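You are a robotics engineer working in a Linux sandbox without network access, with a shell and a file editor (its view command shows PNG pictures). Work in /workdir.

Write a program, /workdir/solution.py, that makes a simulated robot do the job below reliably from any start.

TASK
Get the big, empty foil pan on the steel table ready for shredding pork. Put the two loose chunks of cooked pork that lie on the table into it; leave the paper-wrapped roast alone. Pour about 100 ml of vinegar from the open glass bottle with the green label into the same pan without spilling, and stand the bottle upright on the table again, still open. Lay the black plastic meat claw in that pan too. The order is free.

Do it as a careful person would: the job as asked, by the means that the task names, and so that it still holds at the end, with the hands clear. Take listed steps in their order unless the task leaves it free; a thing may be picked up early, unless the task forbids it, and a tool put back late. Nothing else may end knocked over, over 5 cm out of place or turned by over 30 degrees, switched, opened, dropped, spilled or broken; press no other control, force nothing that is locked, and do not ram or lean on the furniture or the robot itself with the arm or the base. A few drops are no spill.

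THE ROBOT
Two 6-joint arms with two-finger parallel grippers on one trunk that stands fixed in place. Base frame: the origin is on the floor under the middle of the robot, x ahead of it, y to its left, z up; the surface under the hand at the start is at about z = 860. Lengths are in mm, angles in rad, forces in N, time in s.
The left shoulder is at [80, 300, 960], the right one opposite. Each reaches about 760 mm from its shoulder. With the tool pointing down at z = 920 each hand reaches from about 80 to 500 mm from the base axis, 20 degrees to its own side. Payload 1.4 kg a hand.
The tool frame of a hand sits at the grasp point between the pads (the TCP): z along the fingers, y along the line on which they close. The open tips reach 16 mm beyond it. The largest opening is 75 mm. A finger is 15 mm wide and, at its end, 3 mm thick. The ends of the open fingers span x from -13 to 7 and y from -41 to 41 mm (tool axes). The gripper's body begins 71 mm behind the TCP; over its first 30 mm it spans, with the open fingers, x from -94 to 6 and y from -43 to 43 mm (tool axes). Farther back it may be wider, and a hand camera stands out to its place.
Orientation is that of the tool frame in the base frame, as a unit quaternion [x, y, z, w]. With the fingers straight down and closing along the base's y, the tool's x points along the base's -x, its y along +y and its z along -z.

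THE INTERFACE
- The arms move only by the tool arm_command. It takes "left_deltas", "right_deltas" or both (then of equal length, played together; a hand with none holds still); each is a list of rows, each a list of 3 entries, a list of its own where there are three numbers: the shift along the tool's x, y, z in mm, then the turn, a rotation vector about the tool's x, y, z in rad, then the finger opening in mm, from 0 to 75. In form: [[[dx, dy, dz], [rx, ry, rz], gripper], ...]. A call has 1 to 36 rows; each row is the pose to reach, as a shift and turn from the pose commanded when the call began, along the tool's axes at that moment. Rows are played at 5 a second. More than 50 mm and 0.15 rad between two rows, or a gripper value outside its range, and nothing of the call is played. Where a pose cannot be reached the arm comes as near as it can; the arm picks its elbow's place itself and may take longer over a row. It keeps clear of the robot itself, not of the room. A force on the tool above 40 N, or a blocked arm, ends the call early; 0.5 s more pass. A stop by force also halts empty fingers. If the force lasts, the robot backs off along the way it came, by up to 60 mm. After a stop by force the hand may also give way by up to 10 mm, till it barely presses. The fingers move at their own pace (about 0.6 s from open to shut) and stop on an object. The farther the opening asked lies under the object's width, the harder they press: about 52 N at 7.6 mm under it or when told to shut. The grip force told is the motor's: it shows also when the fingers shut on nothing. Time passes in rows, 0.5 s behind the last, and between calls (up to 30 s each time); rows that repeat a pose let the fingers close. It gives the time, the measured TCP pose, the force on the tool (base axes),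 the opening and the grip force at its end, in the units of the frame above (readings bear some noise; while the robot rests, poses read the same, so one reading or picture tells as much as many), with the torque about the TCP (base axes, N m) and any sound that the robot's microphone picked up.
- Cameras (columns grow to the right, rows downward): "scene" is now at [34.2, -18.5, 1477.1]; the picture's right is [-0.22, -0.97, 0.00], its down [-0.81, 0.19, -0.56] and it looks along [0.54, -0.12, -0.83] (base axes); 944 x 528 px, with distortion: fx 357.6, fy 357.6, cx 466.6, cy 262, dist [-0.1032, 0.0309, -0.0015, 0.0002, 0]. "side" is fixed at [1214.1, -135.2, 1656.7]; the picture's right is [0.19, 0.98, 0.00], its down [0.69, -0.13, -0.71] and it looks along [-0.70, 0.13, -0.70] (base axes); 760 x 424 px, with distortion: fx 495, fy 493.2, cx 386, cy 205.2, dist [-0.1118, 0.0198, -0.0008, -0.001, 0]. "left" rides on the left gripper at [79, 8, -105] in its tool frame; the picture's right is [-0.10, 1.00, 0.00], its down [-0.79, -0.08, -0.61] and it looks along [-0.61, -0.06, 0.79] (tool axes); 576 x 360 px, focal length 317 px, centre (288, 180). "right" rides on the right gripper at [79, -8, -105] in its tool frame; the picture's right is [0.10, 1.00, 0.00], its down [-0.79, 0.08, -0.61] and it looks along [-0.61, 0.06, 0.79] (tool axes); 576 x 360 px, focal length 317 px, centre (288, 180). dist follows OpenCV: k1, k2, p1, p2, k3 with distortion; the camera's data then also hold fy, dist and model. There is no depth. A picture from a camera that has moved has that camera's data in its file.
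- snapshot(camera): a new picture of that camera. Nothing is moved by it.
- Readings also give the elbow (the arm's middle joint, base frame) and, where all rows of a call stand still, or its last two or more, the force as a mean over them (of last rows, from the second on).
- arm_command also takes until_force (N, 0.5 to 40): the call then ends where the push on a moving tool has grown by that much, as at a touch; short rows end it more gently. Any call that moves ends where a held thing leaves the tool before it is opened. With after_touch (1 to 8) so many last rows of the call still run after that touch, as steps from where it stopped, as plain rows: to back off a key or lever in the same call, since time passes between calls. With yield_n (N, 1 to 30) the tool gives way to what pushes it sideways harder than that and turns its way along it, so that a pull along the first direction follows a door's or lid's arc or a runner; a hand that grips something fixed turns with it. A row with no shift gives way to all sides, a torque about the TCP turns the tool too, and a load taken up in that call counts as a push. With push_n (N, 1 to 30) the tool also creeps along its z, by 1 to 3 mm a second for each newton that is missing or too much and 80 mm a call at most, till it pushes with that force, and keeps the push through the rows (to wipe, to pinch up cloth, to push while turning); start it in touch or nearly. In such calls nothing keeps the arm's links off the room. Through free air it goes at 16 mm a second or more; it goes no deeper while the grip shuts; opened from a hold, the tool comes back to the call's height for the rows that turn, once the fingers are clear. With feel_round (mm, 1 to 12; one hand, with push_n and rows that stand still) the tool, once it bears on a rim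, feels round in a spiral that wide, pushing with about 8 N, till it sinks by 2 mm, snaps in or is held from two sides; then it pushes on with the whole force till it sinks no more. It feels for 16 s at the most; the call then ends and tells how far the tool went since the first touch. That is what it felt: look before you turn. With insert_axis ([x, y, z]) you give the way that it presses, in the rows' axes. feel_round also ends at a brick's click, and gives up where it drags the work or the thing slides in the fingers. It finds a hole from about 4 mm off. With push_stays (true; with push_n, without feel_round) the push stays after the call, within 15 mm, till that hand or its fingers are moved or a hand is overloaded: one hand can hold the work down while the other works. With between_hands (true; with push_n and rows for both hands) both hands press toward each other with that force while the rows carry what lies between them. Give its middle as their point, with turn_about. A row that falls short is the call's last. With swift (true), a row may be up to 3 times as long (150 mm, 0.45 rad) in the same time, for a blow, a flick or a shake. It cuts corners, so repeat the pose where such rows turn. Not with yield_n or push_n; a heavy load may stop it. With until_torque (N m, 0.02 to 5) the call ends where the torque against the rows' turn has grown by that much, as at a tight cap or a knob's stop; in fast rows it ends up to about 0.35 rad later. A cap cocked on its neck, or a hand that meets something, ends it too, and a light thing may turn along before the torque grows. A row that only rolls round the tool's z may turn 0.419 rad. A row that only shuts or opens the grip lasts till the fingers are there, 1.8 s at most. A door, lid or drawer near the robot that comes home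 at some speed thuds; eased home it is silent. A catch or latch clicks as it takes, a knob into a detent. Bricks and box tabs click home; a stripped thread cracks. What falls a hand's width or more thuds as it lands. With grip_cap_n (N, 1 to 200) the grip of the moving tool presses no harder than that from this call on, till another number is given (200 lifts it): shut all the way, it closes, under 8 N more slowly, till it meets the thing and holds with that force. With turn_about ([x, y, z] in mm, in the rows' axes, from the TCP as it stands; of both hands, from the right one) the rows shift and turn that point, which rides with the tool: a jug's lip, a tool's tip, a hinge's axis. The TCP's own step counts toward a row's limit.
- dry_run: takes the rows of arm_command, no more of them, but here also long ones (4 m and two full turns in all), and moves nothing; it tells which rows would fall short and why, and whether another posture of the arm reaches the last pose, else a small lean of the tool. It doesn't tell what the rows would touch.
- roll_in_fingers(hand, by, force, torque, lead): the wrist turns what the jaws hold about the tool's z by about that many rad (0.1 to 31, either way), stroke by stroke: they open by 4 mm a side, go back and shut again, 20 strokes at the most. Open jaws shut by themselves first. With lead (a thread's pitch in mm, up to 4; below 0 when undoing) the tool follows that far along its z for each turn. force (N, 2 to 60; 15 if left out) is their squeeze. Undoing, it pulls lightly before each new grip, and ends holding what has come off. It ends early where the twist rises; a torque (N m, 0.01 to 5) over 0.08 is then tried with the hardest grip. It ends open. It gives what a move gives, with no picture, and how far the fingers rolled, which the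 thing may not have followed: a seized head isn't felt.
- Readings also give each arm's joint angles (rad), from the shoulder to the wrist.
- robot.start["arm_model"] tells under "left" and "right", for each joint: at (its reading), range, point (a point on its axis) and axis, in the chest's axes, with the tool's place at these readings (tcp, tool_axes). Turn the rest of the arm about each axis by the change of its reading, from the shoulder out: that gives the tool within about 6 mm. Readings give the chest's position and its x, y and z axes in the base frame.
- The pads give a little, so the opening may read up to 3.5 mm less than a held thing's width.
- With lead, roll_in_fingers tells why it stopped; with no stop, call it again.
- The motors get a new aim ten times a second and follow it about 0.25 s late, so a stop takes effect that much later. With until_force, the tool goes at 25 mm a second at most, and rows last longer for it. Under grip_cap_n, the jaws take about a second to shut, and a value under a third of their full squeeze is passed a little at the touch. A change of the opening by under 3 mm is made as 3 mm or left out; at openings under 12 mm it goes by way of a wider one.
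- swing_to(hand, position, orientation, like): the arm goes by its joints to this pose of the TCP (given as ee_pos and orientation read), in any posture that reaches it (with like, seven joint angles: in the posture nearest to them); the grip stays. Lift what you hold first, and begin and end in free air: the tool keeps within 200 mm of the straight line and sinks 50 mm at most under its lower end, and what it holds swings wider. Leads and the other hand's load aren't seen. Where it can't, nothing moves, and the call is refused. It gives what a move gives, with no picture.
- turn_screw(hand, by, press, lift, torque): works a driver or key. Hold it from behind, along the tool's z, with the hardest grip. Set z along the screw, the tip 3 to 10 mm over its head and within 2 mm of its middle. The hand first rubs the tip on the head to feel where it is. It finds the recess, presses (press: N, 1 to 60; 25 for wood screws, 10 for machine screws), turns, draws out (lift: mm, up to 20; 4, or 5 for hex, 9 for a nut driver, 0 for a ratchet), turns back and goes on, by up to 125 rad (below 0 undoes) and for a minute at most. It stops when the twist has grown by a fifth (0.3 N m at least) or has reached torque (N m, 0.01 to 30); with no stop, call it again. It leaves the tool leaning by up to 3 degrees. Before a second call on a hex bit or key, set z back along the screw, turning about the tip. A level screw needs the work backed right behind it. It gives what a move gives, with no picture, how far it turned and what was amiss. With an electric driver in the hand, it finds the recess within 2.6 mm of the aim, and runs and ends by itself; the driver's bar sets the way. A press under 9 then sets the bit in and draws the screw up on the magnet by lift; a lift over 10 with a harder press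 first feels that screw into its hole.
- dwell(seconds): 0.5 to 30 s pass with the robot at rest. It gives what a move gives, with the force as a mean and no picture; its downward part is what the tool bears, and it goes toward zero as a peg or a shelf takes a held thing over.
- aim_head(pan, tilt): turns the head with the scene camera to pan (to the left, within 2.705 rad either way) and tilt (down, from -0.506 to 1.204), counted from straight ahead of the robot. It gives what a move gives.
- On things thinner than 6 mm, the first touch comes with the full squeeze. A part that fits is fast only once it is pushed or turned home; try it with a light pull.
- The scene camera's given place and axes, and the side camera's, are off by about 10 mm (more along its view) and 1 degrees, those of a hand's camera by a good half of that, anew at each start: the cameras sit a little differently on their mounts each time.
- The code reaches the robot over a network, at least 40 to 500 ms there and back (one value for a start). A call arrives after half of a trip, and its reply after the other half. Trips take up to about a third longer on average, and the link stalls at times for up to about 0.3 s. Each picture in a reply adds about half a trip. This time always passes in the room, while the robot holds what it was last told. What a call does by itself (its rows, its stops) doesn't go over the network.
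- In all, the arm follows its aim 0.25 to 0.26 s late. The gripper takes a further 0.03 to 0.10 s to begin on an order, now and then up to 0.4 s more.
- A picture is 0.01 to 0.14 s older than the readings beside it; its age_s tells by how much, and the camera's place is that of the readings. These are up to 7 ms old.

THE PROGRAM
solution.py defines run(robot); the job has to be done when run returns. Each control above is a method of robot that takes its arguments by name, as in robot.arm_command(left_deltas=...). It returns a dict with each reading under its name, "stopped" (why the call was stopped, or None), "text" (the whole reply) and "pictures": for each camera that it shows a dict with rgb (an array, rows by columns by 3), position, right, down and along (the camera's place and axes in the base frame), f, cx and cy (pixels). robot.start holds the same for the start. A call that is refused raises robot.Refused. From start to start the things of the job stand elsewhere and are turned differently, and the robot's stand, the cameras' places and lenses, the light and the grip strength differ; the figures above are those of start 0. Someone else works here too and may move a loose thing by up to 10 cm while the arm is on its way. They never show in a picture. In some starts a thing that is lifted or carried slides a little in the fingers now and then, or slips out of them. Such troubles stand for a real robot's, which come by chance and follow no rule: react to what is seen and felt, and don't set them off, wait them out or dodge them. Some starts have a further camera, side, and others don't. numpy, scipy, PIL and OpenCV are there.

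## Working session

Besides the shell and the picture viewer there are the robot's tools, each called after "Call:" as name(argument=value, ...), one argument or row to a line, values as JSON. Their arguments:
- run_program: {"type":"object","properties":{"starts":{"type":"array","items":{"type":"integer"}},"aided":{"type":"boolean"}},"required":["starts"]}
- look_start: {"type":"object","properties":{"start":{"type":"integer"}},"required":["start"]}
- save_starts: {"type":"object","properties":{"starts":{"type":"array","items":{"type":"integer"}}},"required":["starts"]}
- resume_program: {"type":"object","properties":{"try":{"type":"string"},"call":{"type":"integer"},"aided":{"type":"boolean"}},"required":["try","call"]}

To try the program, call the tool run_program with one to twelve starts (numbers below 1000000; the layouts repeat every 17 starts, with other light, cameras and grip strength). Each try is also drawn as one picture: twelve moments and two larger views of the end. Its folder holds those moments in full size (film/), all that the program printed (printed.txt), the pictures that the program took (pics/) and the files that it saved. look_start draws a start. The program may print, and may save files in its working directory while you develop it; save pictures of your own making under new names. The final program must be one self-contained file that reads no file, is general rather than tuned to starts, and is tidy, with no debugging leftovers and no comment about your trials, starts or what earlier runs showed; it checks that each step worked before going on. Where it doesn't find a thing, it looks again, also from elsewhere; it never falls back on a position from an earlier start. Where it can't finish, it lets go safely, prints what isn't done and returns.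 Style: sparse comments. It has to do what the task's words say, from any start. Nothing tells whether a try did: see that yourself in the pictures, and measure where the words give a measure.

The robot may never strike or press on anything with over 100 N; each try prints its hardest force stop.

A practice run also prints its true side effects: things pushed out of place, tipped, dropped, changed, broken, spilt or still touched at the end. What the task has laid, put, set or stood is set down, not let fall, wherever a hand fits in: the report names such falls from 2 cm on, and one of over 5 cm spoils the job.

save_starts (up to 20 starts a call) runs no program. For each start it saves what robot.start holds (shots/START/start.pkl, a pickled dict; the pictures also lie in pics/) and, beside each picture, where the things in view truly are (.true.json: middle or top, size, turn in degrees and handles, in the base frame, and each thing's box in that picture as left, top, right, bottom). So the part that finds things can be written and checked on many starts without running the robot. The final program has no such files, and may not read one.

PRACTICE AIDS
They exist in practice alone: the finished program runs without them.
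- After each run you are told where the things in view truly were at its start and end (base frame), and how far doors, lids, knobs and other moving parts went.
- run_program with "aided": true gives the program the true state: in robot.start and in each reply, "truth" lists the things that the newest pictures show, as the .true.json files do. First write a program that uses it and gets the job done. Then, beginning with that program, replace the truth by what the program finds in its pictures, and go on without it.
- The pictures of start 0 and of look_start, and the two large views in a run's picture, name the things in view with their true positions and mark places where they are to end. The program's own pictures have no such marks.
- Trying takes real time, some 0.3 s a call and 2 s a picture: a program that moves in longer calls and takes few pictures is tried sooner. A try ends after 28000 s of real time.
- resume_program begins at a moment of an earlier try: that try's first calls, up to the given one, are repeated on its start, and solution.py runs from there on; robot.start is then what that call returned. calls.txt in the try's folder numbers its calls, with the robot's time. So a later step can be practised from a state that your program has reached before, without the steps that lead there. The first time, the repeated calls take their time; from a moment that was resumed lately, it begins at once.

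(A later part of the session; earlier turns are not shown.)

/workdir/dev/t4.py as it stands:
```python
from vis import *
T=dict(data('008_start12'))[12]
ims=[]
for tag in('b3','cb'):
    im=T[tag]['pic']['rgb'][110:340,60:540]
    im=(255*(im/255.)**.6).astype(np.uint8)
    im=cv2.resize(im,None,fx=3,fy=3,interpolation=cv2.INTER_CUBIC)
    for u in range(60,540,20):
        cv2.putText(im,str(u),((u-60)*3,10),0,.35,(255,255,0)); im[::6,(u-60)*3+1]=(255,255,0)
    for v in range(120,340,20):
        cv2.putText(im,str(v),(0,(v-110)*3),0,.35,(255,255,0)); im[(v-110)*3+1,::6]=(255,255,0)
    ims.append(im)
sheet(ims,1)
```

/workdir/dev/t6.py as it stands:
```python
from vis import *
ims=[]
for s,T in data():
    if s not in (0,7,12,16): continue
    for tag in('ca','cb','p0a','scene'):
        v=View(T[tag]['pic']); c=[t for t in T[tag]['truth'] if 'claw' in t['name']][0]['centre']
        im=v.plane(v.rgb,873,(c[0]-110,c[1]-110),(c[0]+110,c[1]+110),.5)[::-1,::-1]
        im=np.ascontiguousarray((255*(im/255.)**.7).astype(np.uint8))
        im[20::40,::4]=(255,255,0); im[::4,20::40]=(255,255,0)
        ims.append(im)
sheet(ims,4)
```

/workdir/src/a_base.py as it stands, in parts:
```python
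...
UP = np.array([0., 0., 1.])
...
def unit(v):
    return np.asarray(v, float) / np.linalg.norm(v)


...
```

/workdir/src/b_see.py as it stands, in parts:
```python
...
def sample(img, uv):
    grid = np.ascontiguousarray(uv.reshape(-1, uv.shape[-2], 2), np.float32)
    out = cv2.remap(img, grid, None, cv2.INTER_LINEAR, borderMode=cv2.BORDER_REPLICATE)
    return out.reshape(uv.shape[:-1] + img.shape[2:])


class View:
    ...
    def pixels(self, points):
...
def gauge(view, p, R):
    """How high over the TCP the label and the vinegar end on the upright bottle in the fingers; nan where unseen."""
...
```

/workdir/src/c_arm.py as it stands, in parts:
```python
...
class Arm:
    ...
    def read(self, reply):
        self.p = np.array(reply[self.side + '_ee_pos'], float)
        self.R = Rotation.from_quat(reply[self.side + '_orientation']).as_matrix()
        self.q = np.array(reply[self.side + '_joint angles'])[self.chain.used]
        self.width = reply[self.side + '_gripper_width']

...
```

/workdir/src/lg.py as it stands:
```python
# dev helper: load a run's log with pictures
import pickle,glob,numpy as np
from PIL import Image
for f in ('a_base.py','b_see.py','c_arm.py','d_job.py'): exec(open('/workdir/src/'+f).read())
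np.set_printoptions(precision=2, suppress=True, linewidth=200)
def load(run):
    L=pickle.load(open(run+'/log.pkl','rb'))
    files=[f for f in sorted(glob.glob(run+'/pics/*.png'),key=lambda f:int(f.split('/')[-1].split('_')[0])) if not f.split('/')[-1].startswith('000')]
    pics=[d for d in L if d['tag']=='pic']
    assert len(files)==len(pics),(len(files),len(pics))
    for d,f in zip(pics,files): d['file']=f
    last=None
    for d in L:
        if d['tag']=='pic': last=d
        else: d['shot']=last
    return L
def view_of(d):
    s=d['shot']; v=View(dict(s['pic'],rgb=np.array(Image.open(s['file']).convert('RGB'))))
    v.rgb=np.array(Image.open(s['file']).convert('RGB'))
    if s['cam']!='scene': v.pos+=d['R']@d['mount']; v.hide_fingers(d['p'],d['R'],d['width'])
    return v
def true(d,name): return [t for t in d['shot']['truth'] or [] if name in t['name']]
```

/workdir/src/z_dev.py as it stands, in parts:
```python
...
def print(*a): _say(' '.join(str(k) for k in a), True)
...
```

```bash
cd /workdir/src && ls && cat build.sh && wc -l *.py && cat a_base.py b_see.py
```

```text
a_base.py
b_see.py
build.sh
c_arm.py
d_job.py
lg.py
t1.py
t2.py
t3.py
t4.py
t5.py
t6.py
test_hand.py
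test_head.py
tr.py
x1.py
z_dev.py
#!/bin/bash
# build.sh dev [pics 0/1] [extra.py] | build.sh final
cd /workdir/src
if [ "$1" = final ]; then cat a_base.py b_see.py c_arm.py d_job.py | grep -v '^ *note(' > ../solution.py
else (cat a_base.py b_see.py c_arm.py d_job.py $3 z_dev.py; echo "_PICS = ${2:-1}") > ../solution.py; fi
python -m py_compile ../solution.py
   75 a_base.py
  287 b_see.py
  165 c_arm.py
  404 d_job.py
   22 lg.py
   14 t1.py
   15 t2.py
   15 t3.py
   10 t4.py
   12 t5.py
   10 t6.py
   30 test_hand.py
   15 test_head.py
    8 tr.py
   20 x1.py
   46 z_dev.py
 1148 total
"""Put the pork chunks and the meat claw into the foil pan, and pour 100 ml of vinegar into it."""
from collections import namedtuple

import cv2
import numpy as np
from scipy.spatial.transform import Rotation

TABLE = 860.
PAN_HALF, PAN_HEIGHT, PAN_SLOPE = np.array([265., 165.]), 80., 45.
PORK_HALF, PORK_HEIGHT = 28., 52.
CLAW_BAR = 12.
BOTTLE_RADIUS, BOTTLE_HEIGHT, BOTTLE_RING, LABEL_TOP = 33., 233., 219., 125.
UP = np.array([0., 0., 1.])

Thing = namedtuple('Thing', 'kind at yaw score')


def unit(v):
    return np.asarray(v, float) / np.linalg.norm(v)


def rot(v):
    return Rotation.from_rotvec(np.asarray(v, float)).as_matrix()


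def rotvec(R):
    return Rotation.from_matrix(R).as_rotvec()


def spin(degrees):
    return rot(np.multiply.outer(np.radians(degrees), UP))


def bearing(v):
    return np.degrees(np.arctan2(v[..., 1], v[..., 0]))


def wrap(angle, period=360.):
    return (angle + period / 2) % period - period / 2


def tool(heading, lean, roll=0.):
    """Fingers leaning from straight down toward a heading, then rolled about themselves (degrees)."""
    return spin(heading) @ rot(np.multiply.outer(np.radians(lean), [0, -1, 0])) @ np.diag([-1., 1, -1]) @ spin(roll)


def combinations(*choices):
    return [k.ravel() for k in np.meshgrid(*choices)]


def path(corners, n):
    c = np.array(corners, float)
    d = np.r_[0, np.cumsum(np.linalg.norm(np.diff(c, axis=0), axis=1))]
    return np.stack([np.interp(np.linspace(0, d[-1], n), d, k) for k in c.T], -1)


def box(x, y, half_x, half_y, corner=0.):
    """Signed distance from a rounded rectangle."""
    dx, dy = np.abs(x) - half_x + corner, np.abs(y) - half_y + corner
    return np.hypot(np.maximum(dx, 0), np.maximum(dy, 0)) + np.minimum(np.maximum(dx, dy), 0) - corner


def climb(score, x, spread, rounds=10, n=300):
    """Maximise a vectorised score by the cross-entropy method."""
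    rng = np.random.default_rng(0)
    best = x = np.array(x, float)
    spread = np.array(spread, float)
    for _ in range(rounds):
        X = x + spread * rng.standard_normal((n, len(x)))
        X[0] = best
        s = score(X)
        elite = X[np.argsort(-s)[:n // 10]]
        best, x, spread = elite[0], elite.mean(0), .3 * spread + .7 * elite.std(0)
    return best, s.max()


# ---------------------------------------------------------------- seeing

# Outline of an open finger as the hand camera sees it (tool frame).
FINGER = np.array([[-60, 37.5, -58], [-38, 37.5, -25], [-10.7, 37.5, 16], [3.5, 37.5, 16], [3.5, 40, 16],
                   [2, 44, -2], [4, 50, -25], [8, 59, -48], [8, 70, -66]])


def blur(img, sigma):
    return cv2.GaussianBlur(img, (0, 0), sigma)


def ramp(x, low, high):
    return np.clip((x - low) / (high - low), 0, 1)


def sample(img, uv):
    grid = np.ascontiguousarray(uv.reshape(-1, uv.shape[-2], 2), np.float32)
    out = cv2.remap(img, grid, None, cv2.INTER_LINEAR, borderMode=cv2.BORDER_REPLICATE)
    return out.reshape(uv.shape[:-1] + img.shape[2:])


class View:
    """A picture with its camera and its colour cues."""

    def __init__(self, picture):
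        self.pos = np.array(picture['position'], float)
        self.axes = np.array([picture['right'], picture['down'], picture['along']], float)
        self.focal = np.array([picture['f'], picture.get('fy', picture['f'])])
        self.centre = np.array([picture['cx'], picture['cy']])
        self.dist = np.array(picture.get('dist', np.zeros(5)), float)
        rgb = blur(np.asarray(picture['rgb'], np.float32), .6) + 8
        plain = rgb[(rgb.min(2) > 60) & (rgb.max(2) < 245)]
        if len(plain):
            rgb /= np.median(plain / plain.mean(1, keepdims=True), 0)
            rgb *= 140 / np.median(plain)
        self.log = np.log(rgb)
        r, g, b = np.moveaxis(self.log, 2, 0)
        self.grey = (r + g + b) / 3
        self.green = ramp(np.minimum(g - r, 2 * (g - b)), .08, .3)
        self.brown = ramp(r - b, .1, .22) * ramp(g - b, .01, .05) * ramp(r - g, .03, .08)
        self.free = np.ones(r.shape, np.float32)
        self.free[[0, -1]] = self.free[:, [0, -1]] = 0

    def pixels(self, points):
        c = (np.asarray(points, float) - self.pos) @ self.axes.T
        x, y = np.moveaxis(c[..., :2] / np.maximum(c[..., 2:], 1), -1, 0)
        r = np.minimum(x * x + y * y, 4)
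        k1, k2, p1, p2, k3 = self.dist
        return np.stack([x * k + 2 * p1 * x * y + p2 * (r + 2 * x * x),
                         y * k + 2 * p2 * x * y + p1 * (r + 2 * y * y)], -1) * self.focal + self.centre

    def hide_fingers(self, p, R, opening):
        hidden = np.zeros(self.free.shape, np.uint8)
        bases = []
        for sign in (1, -1):
            uv = self.pixels(p + (FINGER + [0, opening / 2 - 37.5, 0]) * [1, sign, 1] @ R.T)
            cv2.fillPoly(hidden, [np.r_[uv, [uv[-1] + [0, 300], uv[0] + [0, 300]]].astype(np.int32)], 1)
            bases.append(uv[-2, 1])
        hidden[int(max(bases)):] = 1
        self.free[cv2.dilate(hidden, np.ones((7, 7), np.uint8)) > 0] = 0


def camera_shift(view, grey, p, R):
    """Where a hand camera sits on its mount (tool frame), from the outline of the open fingers."""
    outline = path(FINGER[1:7], 50)

    def score(shift):
        total = 0
        for sign in (1, -1):
            uv = view.pixels(p + (outline * [1, sign, 1] - shift[:, None]) @ R.T)
            step = np.gradient(uv, axis=1)
            normal = sign * step[..., ::-1] * [1, -1] / np.linalg.norm(step, axis=-1, keepdims=True)
            for k in (1.5, 5):
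                total += np.clip(sample(grey, uv + k * normal) - sample(grey, uv - k * normal), -.5, .5).mean(1)
        return total / 2

    shift, fit = climb(score, [0, 0, 0], [6, 6, 6], 12)
    return shift if fit > .6 else np.zeros(3)


def crust_shape(x, y):
    return box(x, y, 21, 25, 6) < 0


def claw_shape(x, y):
    """The origin is in the middle of the handle bar, and the tines point along x."""
    loop = (np.abs(box(x - 50, y, 50, 49, 17)) < 11) & (x < 48)
    tines = (x > 50) & (np.abs(y) < 55) & (np.abs(y % 18.4 - 9.2) < np.minimum(6, (111 - x) / 5))
    return loop | tines | (box(x - 47, y, 7, 53) < 0)


class Chart:
    """A picture laid out on level planes over a patch of the table."""

    def __init__(self, view, centre, reach, margin, res):
        self.view, self.res, self.pad = view, res, int(margin / res)
        self.grid = np.stack(np.meshgrid(*[c + res * np.arange(-n, n + 1) for c, n in zip(
            centre, (np.ones(2) * reach / res).astype(int) + self.pad)], indexing='ij'), -1)
        self.spots = self.grid[self.pad:-self.pad, self.pad:-self.pad]
        self.local = np.stack(np.meshgrid(*[res * np.arange(-self.pad, self.pad + 1)] * 2, indexing='ij'), -1)

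    def layer(self, img, height):
        uv = self.view.pixels(np.dstack([self.grid, np.full(self.grid.shape[:2], TABLE + height)]))
        return sample(img, uv), sample(self.view.free, uv)

    def share(self, img, height, radius):
        """The mean of a cue over a disc round each spot."""
        values, free = self.layer(img, height)
        disc = (np.linalg.norm(self.local, axis=2) < radius).astype(np.float32)
        return cv2.matchTemplate(values * free, disc / disc.sum(), cv2.TM_CCORR)

    def match(self, img, height, shape, yaws, width, contrast):
        """How well a shape that is lower in img than its surroundings fits at each spot, and at which yaw."""
        values, free = self.layer(img, height)
        sigma = width / self.res
        around = blur(values * free, sigma) / (blur(free, sigma) + 1e-4)
        edges = np.tanh((around - values) / contrast) * free
        scores = []
        for yaw in yaws:
            mask = shape(*np.moveaxis(self.local @ spin(yaw)[:2, :2], 2, 0)).astype(np.float32)
            template = mask - blur(mask, sigma)
            scores.append(cv2.matchTemplate(edges, template / np.abs(template).sum(), cv2.TM_CCORR))
        return np.max(scores, 0), np.asarray(yaws, float)[np.argmax(scores, 0)]

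    def peaks(self, kind, score, yaw, least, apart):
        found, score = [], score.copy()
        while score.max() > least and len(found) < 4:
            i = np.unravel_index(score.argmax(), score.shape)
            found.append(Thing(kind, np.r_[self.spots[i], TABLE], yaw[i], float(score[i])))
            score[np.linalg.norm(self.spots - self.spots[i], axis=2) < apart] = -1
        return found


def find_pan(view, centre, reach, yaws=range(-90, 90, 4)):
    crinkle = np.log(blur(np.abs(view.grey - blur(view.grey, 1.5)), 2) + .004)
    calm = np.percentile(crinkle, 20)
    plain = cv2.dilate(np.maximum(ramp(view.grey, 4.7, 4.3), ramp(np.ptp(view.log, axis=2), .15, .3)),
                       np.ones((7, 7), np.uint8))
    foil = ramp(crinkle - calm, .2, .8) * (1 - plain)
    chart = Chart(view, centre, reach, 380, 5)
    values, free = chart.layer(foil, PAN_HEIGHT)
    scores = []
    for yaw in yaws:
        d = box(*np.moveaxis(chart.local @ spin(yaw)[:2, :2], 2, 0), *PAN_HALF + 5, 40)
        inside, outside = (d < 0) & (d > -70), (d > 0) & (d < 50)
        template = (inside / inside.sum() - outside / outside.sum()).astype(np.float32)
        scores.append(cv2.matchTemplate(values * free, template, cv2.TM_CCORR))
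    found = chart.peaks('pan', np.max(scores, 0), np.asarray(yaws)[np.argmax(scores, 0)], .3, 300)
    return [fit_rim(view, pan) for pan in found[:1]]


def fit_rim(view, pan):
    """Refine the pan's place on its bright rim, whose apparent size may be a little off."""
    t = np.linspace(-.8, .8, 25)
    edge = np.r_[np.c_[t, 0 * t + 1], np.c_[t, 0 * t - 1], np.c_[0 * t + 1, t], np.c_[0 * t - 1, t]]
    normal = np.trunc(edge)

    def score(X):
        def grey(out):
            flat = edge * PAN_HALF * (1 + X[:, None, 3:]) + out * normal
            points = np.pad(flat, ((0, 0), (0, 0), (0, 1))) @ spin(pan.yaw + X[:, 2]).mT
            return sample(view.grey, view.pixels(points + pan.at + PAN_HEIGHT * UP + X[:, None, :3] * [1, 1, 0]))
        rim = (grey(-3) + grey(-7)) / 2
        ridge = sum(np.clip(rim - grey(out), -.15, .25).mean(1) for out in (5, 12, -18))
        return ridge - 6 * np.sum(X[:, 3:] ** 2, 1)

    X = climb(score, np.zeros(5), [15, 10, 2, .04, .025], 12, 1200)[0]
    return pan._replace(at=pan.at + X[:3] * [1, 1, 0], yaw=pan.yaw + X[2])


def find_pork(view, centre, reach, res=2.5):
    chart = Chart(view, centre, reach, 100, res)
    crust, yaw = chart.match(view.log[..., 0] + .4 * blur(view.brown, 2), PORK_HEIGHT - 3, crust_shape,
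                             range(-90, 90, 6), 10, .25)
    meat = ramp(chart.share(view.brown, 20, 32), .05, .25) * ramp(chart.share(view.brown, 20, 100), .4, .25)
    return chart.peaks('pork', crust * meat, yaw, .2, 45)


def find_claw(view, centre, reach, res=3., yaws=range(-180, 180, 6)):
    chart = Chart(view, centre, reach, 140, res)
    return chart.peaks('claw', *chart.match(view.grey, CLAW_BAR + 2, claw_shape, yaws, 10, .2), .2, 100)


def find_bottle(view, centre, reach):
    chart = Chart(view, centre, reach, 80, 3)
    label = np.min([chart.share(view.green, height, 30) for height in (35, 70, 105)], 0)
    ring = chart.share(view.green, BOTTLE_RING, 20)
    halo = chart.share(view.green, BOTTLE_RING, 75) * (75 / 20) ** 2 - ring
    score = ramp(label, 0, .25) * (.3 + ramp(ring, 0, .4)) * ramp(halo, .8, .3)
    return chart.peaks('bottle', score, 0 * score, .35, 100)


def fit_bottle(view, guess, reach):
    """The bottle's foot and axis from its two sides and its label's upper edge, as a hand camera sees them."""
    ahead = unit((guess - view.pos) * [1, 1, 0])
    across = np.cross(UP, ahead)
    heights = np.linspace(35, 95, 12)[:, None]
    turns = np.linspace(0, 2 * np.pi, 48, endpoint=False)[:, None]
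    hoop = BOTTLE_RADIUS * (np.sin(turns) * across + np.cos(turns) * ahead)
    usual = np.median(view.grey[view.free > 0])
    body = np.max([ramp(np.ptp(view.log, axis=2), .2, .35), ramp(usual - view.grey, .45, .8),
                   ramp(view.grey - usual, .15, .3)], 0)
    ring = blur(view.green, 2.5)
    radius = BOTTLE_RADIUS - 1.7

    def pose(X):
        axis = UP + X[:, 2:3] * across + X[:, 3:4] * ahead
        return guess + X[:, :1] * across + X[:, 1:2] * ahead + 70 * (UP - axis) + X[:, 4:] * axis, axis

    def score(X):
        foot, axis = pose(X)
        spine = foot[:, None] + (heights - X[:, None, 4:]) * axis[:, None]
        sight = (foot + 70 * axis - view.pos) * [1, 1, 0]
        far = np.linalg.norm(sight, axis=1, keepdims=True)
        width = np.cross(UP, sight) * radius / np.sqrt(np.maximum(far ** 2 - radius ** 2, 1))
        neck = view.pixels((foot + BOTTLE_RING * axis)[:, None] + hoop * .42)
        total = .5 * sample(ring, neck).mean(1) - 2 * X[:, 3] ** 2 - (X[:, 1] / 120) ** 2 - (X[:, 4] / 150) ** 2
        for sign in (1, -1):
            for band in (.04, .12, .3, .6):
                inner, outer = [view.pixels(spine + sign * k * width[:, None]) for k in (1 - band, 1 + band)]
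                total += ((sample(body, inner) - sample(body, outer)) * sample(view.free, outer)).mean(1) / 8
            for band in (2, 6, 14):
                edge = view.pixels((foot + (LABEL_TOP - sign * band) * axis)[:, None] + hoop)
                total += sign * sample(view.green, edge).mean(1) / 6
        return total

    fits = [climb(score, [side, 0, 0, 0, 0], [12, 15, .06, .06, 15], 14) for side in np.arange(-reach, reach + 1, 20)]
    best, fit = max(fits, key=lambda f: f[1])
    foot, axis = pose(best[None])
    return foot[0], unit(axis[0]), fit



def gauge(view, p, R):
    """How high over the TCP the label and the vinegar end on the upright bottle in the fingers; nan where unseen."""
    across = R[:, 1]
    up = unit(UP - across * across[2])
    ahead = np.cross(across, up)
    heights = np.linspace(-55, 5, 25)[:, None]
    unlike = {}
    for sign in (1, -1):
        beside = p + heights[:15, None] * up + sign * np.linspace(46, 60, 20)[:, None] * across
        backdrop = np.median(sample(view.log, view.pixels(beside)), (0, 1))
        unlike[sign] = ramp(np.linalg.norm(view.log - backdrop, axis=2), .12, .4)

    def pose(X):
        return (p + X[:, :1] * across + X[:, 1:2] * ahead)[:, None], (up + X[:, 2:3] * across + X[:, 3:] * ahead)[:, None]

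    def score(X):
        centre, axis = pose(X)
        spine = centre + heights * axis
        width = np.cross(axis, spine - view.pos)
        width /= np.sqrt(np.sum(width ** 2, 2, keepdims=True) / BOTTLE_RADIUS ** 2 - 1)
        total = -np.sum((X / [8, 100, .4, .25]) ** 2, 1)
        for sign in (1, -1):
            for band in (.015, .04, .1):
                inner, outer = [view.pixels(spine + sign * k * width) for k in (1 - band, 1 + band)]
                step = sample(unlike[sign], inner) - sample(unlike[sign], outer)
                total += (step * sample(view.free, outer)).mean(1) / 6
        return total

    best, fit = max((climb(score, [0, depth, 0, 0], [1.5, 6, .02, .02]) for depth in (-24, -12, 0)), key=lambda f: f[1])
    centre, axis = [k[0, 0] for k in pose(best[None])]
    rise, turns = np.arange(-75, 60, .25), np.radians(np.arange(-60, 61, 2))[:, None]
    wall = BOTTLE_RADIUS * (np.sin(turns) * across - np.cos(turns) * ahead)

    def upper_edge(cue, hoop, least):
        values = sample(cue, view.pixels(centre + rise[:, None, None] * axis + hoop)) - .5
        kernel = np.r_[np.linspace(0, 1, 24), 0, np.linspace(-1, 0, 24)][:, None] / 12
        step = ramp(cv2.filter2D(values, -1, kernel), .5, 1).mean(1)
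        note('gauge', best, fit, rise[step.argmax()], step.max())
        return rise[step.argmax()] if fit > .2 and step.max() > least else np.nan

    amber = ramp(view.log[..., 0] - view.log[..., 1], .04, .12)
    return (upper_edge(view.green, wall - np.outer(wall @ axis, axis), .03),
            upper_edge(amber, wall - np.outer(wall @ UP, axis), .06))


def centre_pork(view, pork):
    """A top that slopes away looks short, so go by the crust's near edge."""
    axes = spin(pork.yaw + 90 * np.round((bearing(pork.at - view.pos) - pork.yaw) / 90))
    x = np.arange(-42, 6, .5)
    grid = np.stack(np.meshgrid(x, np.arange(-18, 19, 3.), [PORK_HEIGHT - 3]), -1)[:, :, 0]
    red = blur(sample(view.log[..., 0], view.pixels(pork.at + grid @ axes.T)), 3).mean(0)
    return pork._replace(at=pork.at + axes[:, 0] * np.clip(x[np.diff(red).argmin()] + PORK_HALF, 0, 15))
```

```bash
cd /workdir && ls runs runs/* | head -80; cat src/t4.py; cat src/t6.py
```

```text
runs:
003_start0
004_start1
005_start1
006_start1
007_start1
008_start0
008_start10
008_start12
008_start14
008_start16
008_start2
008_start29
008_start3
008_start5
008_start7
008_start8
008_start9
009_start0
010_start12
010_start2
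010_start3
010_start5
010_start7
010_start9
011_start7
012_start0
012_start12
012_start9

runs/003_start0:
calls.txt
film
film.png
pics
printed.txt
solution.py

runs/004_start1:
calls.txt
film
film.png
pics
printed.txt
solution.py

runs/005_start1:
calls.txt
film
film.png
log.pkl
pics
printed.txt
solution.py

runs/006_start1:
calls.txt
film
film.png
pics
printed.txt
solution.py

runs/007_start1:
calls.txt
film
film.png
log.pkl
pics
printed.txt
solution.py

runs/008_start0:
calls.txt
data.pkl
film
film.png
pics
printed.txt
solution.py
import sys,time
exec(open('lg.py').read())
def note(*a): print(*[np.round(x,2) for x in a[1:]],end=' | ')
for run in sys.argv[1:]:
  L=load(run)
  for d in L:
    if d['tag'] in('bottle shut','full','sip','above stand'):
        a,b=gauge(view_of(d),d['p'],d['R']); print(d['tag'],a-b)
    if d['tag']=='spot' and d['a'][0][0]=='pork':
        v=view_of(d); f=find_pork(v,d['a'][0][1][:2],40,1.25)[0]; print(f.at,centre_pork(v,f).at)
exec(open('lg.py').read())
L=load('../runs/010_start5'); S=pickle.load(open('../shots/5/start.pkl','rb'))
class Rb: start=S
a=Arm(Rb,'right'); print(a.chain.range)
d=[d for d in L if d['tag']=='open'][0]; p,R=d['goal']
s=[d for d in L if d['tag']=='survey'][1]['last']; print(s['right_ee_pos'],s['right_joint angles'])
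P=[(p,R)]; P.append(a.leaning(p+50*R[:,2]/R[2,2],R)); p,R=P[-1]; P.append(a.leaning(np.r_[p[:2],995],R)); P.append((np.array([200.,-500,1020]),tool(-55,15)))
for (p0,R0),(p1,R1) in zip(P,P[1:]):
    k=np.linspace(0,1,9); q,ok=a.chain.solve(p0+np.outer(k,p1-p0),R0@rot(np.outer(k,rotvec(R0.T@R1))))
    print(np.degrees(np.linalg.norm(rotvec(R0.T@R1)))); print(np.c_[q,ok][::1 if p1[0]==200 else 8])
```

```bash
cd /workdir && grep -E "gauge|full|sip|bottle shut|tilted" runs/010_start12/printed.txt runs/010_start12/notes.txt 2>/dev/null | cut -c1-220 | head -50; echo; grep -E "gauge|full|sip|bottle shut" runs/010_start7/printed.txt runs/011_start7/printed.txt runs/011_start7/notes.txt 2>/dev/null | cut -c1-220 | head -60; cat dev/mont.py
```

```text
runs/010_start12/printed.txt:#130 t169 bottle shut  | p[547.2 178.6 971.6] e[-0.2 -0.7 -0.2] r[0.2 0.  0.1] w65.2 load0.000
runs/010_start12/printed.txt:#131 t169 gauge [-0.2   4.66  0.01 -0.  ] 0.547 20.000 0.077
runs/010_start12/printed.txt:#131 t169 gauge [-0.2   4.66  0.01 -0.  ] 0.547 10.000 0.367
runs/010_start12/printed.txt:#136 t181 gauge [ 0.31  4.59  0.01 -0.  ] 0.362 20.250 0.045
runs/010_start12/printed.txt:#136 t181 gauge [ 0.31  4.59  0.01 -0.  ] 0.362 9.750 0.380
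runs/010_start12/printed.txt:#136 t181 full 343.500 | p[ 434.2  -71.1 1078.9] e[-2.8  3.5 -1.1] r[0.4 0.2 0.6] w65.2 load0.630
runs/010_start12/printed.txt:#139 t190 tilted 82.446 | p[ 438.1  -76.2 1039.1] e[ 1.1 -1.6  4.1] r[-0.  -2.3  0.3] w64.8 load0.630
runs/010_start12/printed.txt:#141 t195 gauge [-0.    3.17  0.01  0.  ] 0.363 19.250 0.025
runs/010_start12/printed.txt:#141 t195 gauge [-0.    3.17  0.01  0.  ] 0.363 9.000 0.379
runs/010_start12/printed.txt:#141 t195 sip 82.446 2.250 2.250 | p[ 441.9  -74.3 1071.2] e[ 4.9  0.3 -8.8] r[0.4 0.6 0.5] w64.8 load0.628
runs/010_start12/printed.txt:#144 t203 tilted 85.446 | p[ 438.3  -76.7 1040.2] e[ 1.3 -2.1  5.2] r[-0.1 -2.6  0.4] w64.8 load0.628
runs/010_start12/printed.txt:#146 t209 gauge [-0.14  2.7   0.    0.  ] 0.358 19.250 0.047
runs/010_start12/printed.txt:#146 t209 gauge [-0.14  2.7   0.    0.  ] 0.358 9.250 0.377
runs/010_start12/printed.txt:#146 t209 sip 85.446 -3.750 -1.500 | p[ 441.2  -74.9 1071.1] e[ 4.2 -0.3 -8.9] r[0.7 0.8 0.6] w64.8 load0.632
runs/010_start12/printed.txt:#149 t217 tilted 88.446 | p[ 437.7  -76.  1039.5] e[ 0.7 -1.4  4.5] r[ 0.2 -2.5  0.4] w64.8 load0.632
runs/010_start12/printed.txt:#151 t223 gauge [0.5  2.34 0.01 0.  ] 0.355 -70.000 0.011
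runs/010_start12/printed.txt:#151 t223 gauge [0.5  2.34 0.01 0.  ] 0.355 9.250 0.402
runs/010_start12/printed.txt:#151 t223 sip 88.446 0.000 -1.500 | p[ 442.   -75.5 1071.1] e[ 5.  -0.9 -8.9] r[0.4 1.  0.5] w64.4 load0.632
runs/010_start12/printed.txt:#154 t232 tilted 91.446 | p[ 437.5  -76.1 1041.5] e[ 0.5 -1.5  6.5] r[ 0.1 -2.7  0.3] w64.4 load0.632
runs/010_start12/printed.txt:#156 t237 gauge [-0.22 -4.98  0.01  0.01] 0.374 -71.750 0.012
runs/010_start12/printed.txt:#156 t237 gauge [-0.22 -4.98  0.01  0.01] 0.374 1.250 0.364
runs/010_start12/printed.txt:#156 t237 sip 91.446 24.000 22.500 | p[ 442.1  -75.1 1073.9] e[ 5.1 -0.5 -6.1] r[0.2 0.5 0.2] w63.6 load0.608
runs/010_start12/printed.txt:#159 t246 tilted 93.914 | p[ 438.1  -76.  1038.8] e[ 1.1 -1.4  3.8] r[ 0.2 -2.2  0.5] w63.6 load0.608
runs/010_start12/printed.txt:#161 t252 gauge [ 0.53 -0.68  0.01  0.  ] 0.363 -72.250 0.011
runs/010_start12/printed.txt:#161 t252 gauge [ 0.53 -0.68  0.01  0.  ] 0.363 -10.500 0.436
runs/010_start12/printed.txt:#161 t252 sip 93.914 35.250 57.750 | p[ 442.2  -74.6 1072.4] e[ 5.2  0.  -7.6] r[0.3 0.3 0.3] w63.6 load0.572
runs/010_start12/printed.txt:#164 t261 tilted 95.110 | p[ 437.7  -76.3 1037.5] e[ 0.7 -1.7  2.5] r[ 0.1 -1.7  0.5] w63.6 load0.572
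runs/010_start12/printed.txt:#166 t267 gauge [-0.02 -6.88  0.03  0.01] 0.310 -71.500 0.013
runs/010_start12/printed.txt:#166 t267 gauge [-0.02 -6.88  0.03  0.01] 0.310 -26.000 0.419
runs/010_start12/printed.txt:#166 t267 sip 95.110 46.500 104.250 | p[ 441.6  -74.8 1074.2] e[ 4.6 -0.2 -5.8] r[0.3 0.5 0.3] w63.6 load0.526

runs/010_start7/printed.txt:#132 t164 bottle shut  | p[568.1 274.4 951.3] e[2.6 0.3 0.8] r[ 0.2 -0.4  0. ] w65.1 load0.000
runs/010_start7/printed.txt:#133 t164 gauge [-1.   -0.29  0.01  0.  ] 0.450 15.500 0.082
runs/010_start7/printed.txt:#133 t164 gauge [-1.   -0.29  0.01  0.  ] 0.450 2.000 0.344
runs/010_start7/printed.txt:#138 t175 gauge [-0.69 -0.19  0.02  0.01] 0.384 15.500 0.089
runs/010_start7/printed.txt:#138 t175 gauge [-0.69 -0.19  0.02  0.01] 0.384 1.750 0.340
runs/010_start7/printed.txt:#138 t175 full 333.750 | p[ 586.5   23.5 1084.6] e[-2.8  1.4  4.6] r[-0.   0.2 -0.2] w65.1 load0.630
runs/010_start7/printed.txt:#143 t188 gauge [ 0.57 -4.4   0.    0.01] 0.365 12.750 0.083
runs/010_start7/printed.txt:#143 t188 gauge [ 0.57 -4.4   0.    0.01] 0.365 -0.500 0.319
runs/010_start7/printed.txt:#143 t188 sip 82.795 -1.500 -1.500 | p[ 592.    23.5 1068.4] e[  2.7   1.4 -11.6] r[ 0.2  1.6 -0.2] w65.1 load0.631
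runs/010_start7/printed.txt:#148 t202 gauge [  0.91 -13.38  -0.07   0.01] 0.366 6.750 0.057
runs/010_start7/printed.txt:#148 t202 gauge [  0.91 -13.38  -0.07   0.01] 0.366 -5.250 0.279
runs/010_start7/printed.txt:#148 t202 sip 85.795 -3.750 -5.250 | p[ 593.    22.4 1071.9] e[ 3.7  0.3 -8.1] r[-0.1  0.9  0.1] w65.1 load0.635
runs/010_start7/printed.txt:#153 t216 gauge [ 0.82 -5.21  0.01  0.01] 0.367 12.500 0.088
runs/010_start7/printed.txt:#153 t216 gauge [ 0.82 -5.21  0.01  0.01] 0.367 -5.000 0.318
runs/010_start7/printed.txt:#153 t216 sip 88.795 16.500 11.250 | p[ 591.2   22.  1071.6] e[ 1.9 -0.1 -8.4] r[-0.   1.3 -0.3] w65.1 load0.619
runs/010_start7/printed.txt:#158 t230 gauge [  0.85 -15.19  -0.07   0.01] 0.374 5.500 0.056
runs/010_start7/printed.txt:#158 t230 gauge [  0.85 -15.19  -0.07   0.01] 0.374 -24.750 0.268
runs/010_start7/printed.txt:#158 t230 sip 91.716 38.250 49.500 | p[ 591.2   23.1 1072.2] e[ 1.9  1.  -7.8] r[-0.1  1.1 -0. ] w65.1 load0.581
runs/010_start7/printed.txt:#163 t244 gauge [  1.92 -13.33  -0.06   0.02] 0.344 6.500 0.067
runs/010_start7/printed.txt:#163 t244 gauge [  1.92 -13.33  -0.06   0.02] 0.344 -35.250 0.245
runs/010_start7/printed.txt:#163 t244 sip 93.173 34.500 84.000 | p[ 592.5   22.3 1076. ] e[ 3.2  0.2 -4. ] r[-0.3 -0.  -0.1] w65.0 load0.546
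runs/010_start7/printed.txt:#168 t258 gauge [  1.73 -12.66  -0.05   0.02] 0.362 7.000 0.067
runs/010_start7/printed.txt:#168 t258 gauge [  1.73 -12.66  -0.05   0.02] 0.362 -39.750 0.180
runs/010_start7/printed.txt:#168 t258 sip 93.374 15.000 99.000 | p[ 592.6   22.5 1074.9] e[ 3.3  0.4 -5.1] r[-0.3  0.5  0. ] w65.0 load0.531
import sys,glob
from PIL import Image, ImageDraw
# mont.py out cols scale files...
out,cols,sc=sys.argv[1],int(sys.argv[2]),float(sys.argv[3]); fs=sys.argv[4:]
ims=[Image.open(f).convert('RGB') for f in fs]
w=int(max(i.width for i in ims)*sc);h=int(max(i.height for i in ims)*sc)
M=Image.new('RGB',(w*cols,h*((len(ims)+cols-1)//cols)))
for k,(f,i) in enumerate(zip(fs,ims)):
    i=i.resize((int(i.width*sc),int(i.height*sc)),Image.LANCZOS); ImageDraw.Draw(i).text((3,3),f.split('/')[-1] if 'runs' not in f else f.split('/')[-3][4:]+' '+f.split('/')[-1],fill='yellow')
    M.paste(i,((k%cols)*w,(k//cols)*h))
M.save(out)
```

```bash
cd /workdir/src && cat > t7.py <<'E'
import sys
exec(open('lg.py').read())
fs=[]
for run in sys.argv[1:]:
    L=load(run)
    ds=[d for d in L if d['tag'] in('bottle shut','full','sip')]
    fs+=[ds[i]['shot']['file'] for i in (0,1,-1)]
print(' '.join(fs))
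E
python ../dev/mont.py ../dev/m.png 3 1 $(python t7.py ../runs/010_start12 ../runs/010_start7 ../runs/010_start2)
```

```text
(no output)
```

View /workdir/dev/m.png

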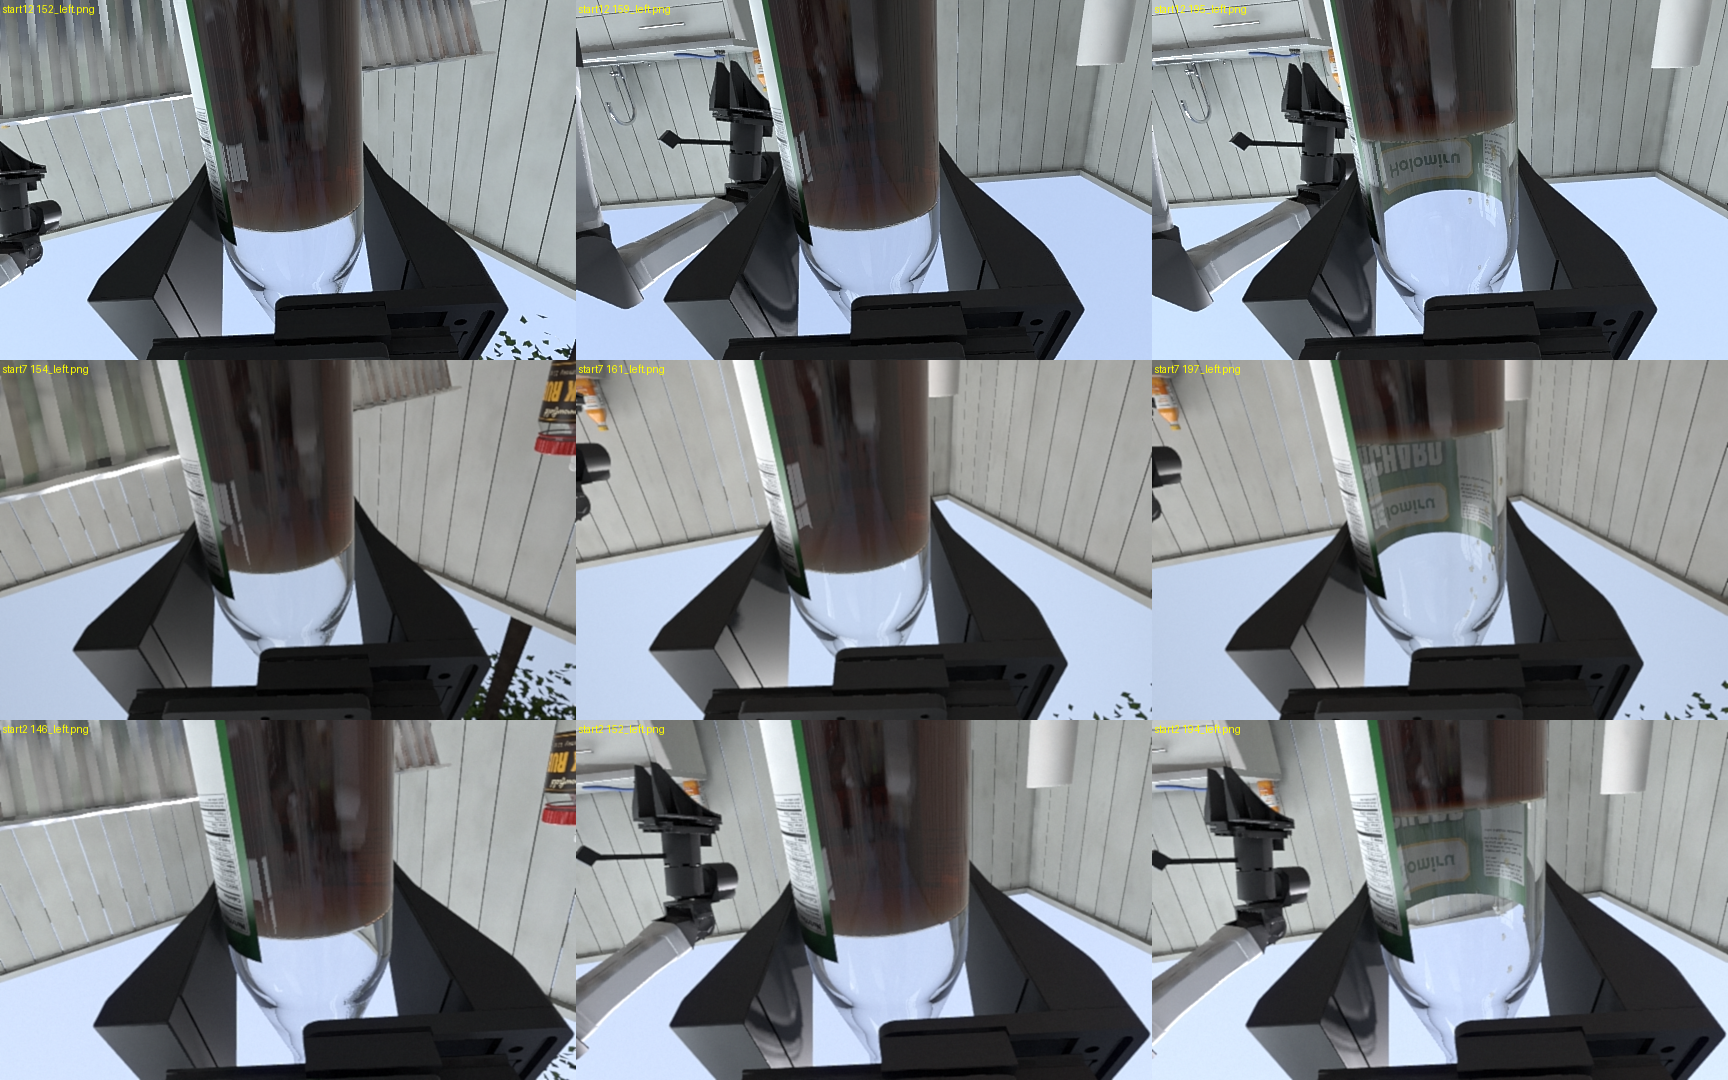

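```bash
cd /workdir/src && cat > t8.py <<'E'
import sys
exec(open('lg.py').read())
G={}
def note(tag,*a):
    G['best']=a[0]; G['fit']=a[1]
rows=[]
for run in sys.argv[1:]:
    L=load(run); ims=[]
    ds=[d for d in L if d['tag'] in('bottle shut','full','sip')]
    for d in ds[:1]+ds[1::2][:3]+ds[-1:]:
        v=view_of(d); a,b=gauge(v,d['p'],d['R']); X=G['best']
        across=d['R'][:,1]; up=unit(UP-across*across[2]); ahead=np.cross(across,up)
        c=d['p']+X[0]*across+X[1]*ahead; ax=up+X[2]*across+X[3]*ahead
        rise=np.arange(50,-60,-.5); t=np.radians(np.arange(-85,86,1.))[:,None]
        wall=33*(np.sin(t)*across-np.cos(t)*ahead)
        uv=v.pixels(c+rise[:,None,None]*ax+wall)
        im=sample(v.rgb,uv); g=(np.repeat(sample(v.green,uv)[...,None],3,2)*255).astype(np.uint8)
        for h,col in((a,(0,255,0)),(b,(255,0,0))):
            if np.isfinite(h): im[int((50-h)*2),::3]=col
        ims+=[im,g]
    rows.append(np.hstack(ims))
Image.fromarray(np.vstack(rows)).save('../dev/m.png')
E
python t8.py ../runs/010_start12 ../runs/010_start7 ../runs/010_start2 ../runs/009_start0
```

```text
(no output)
```

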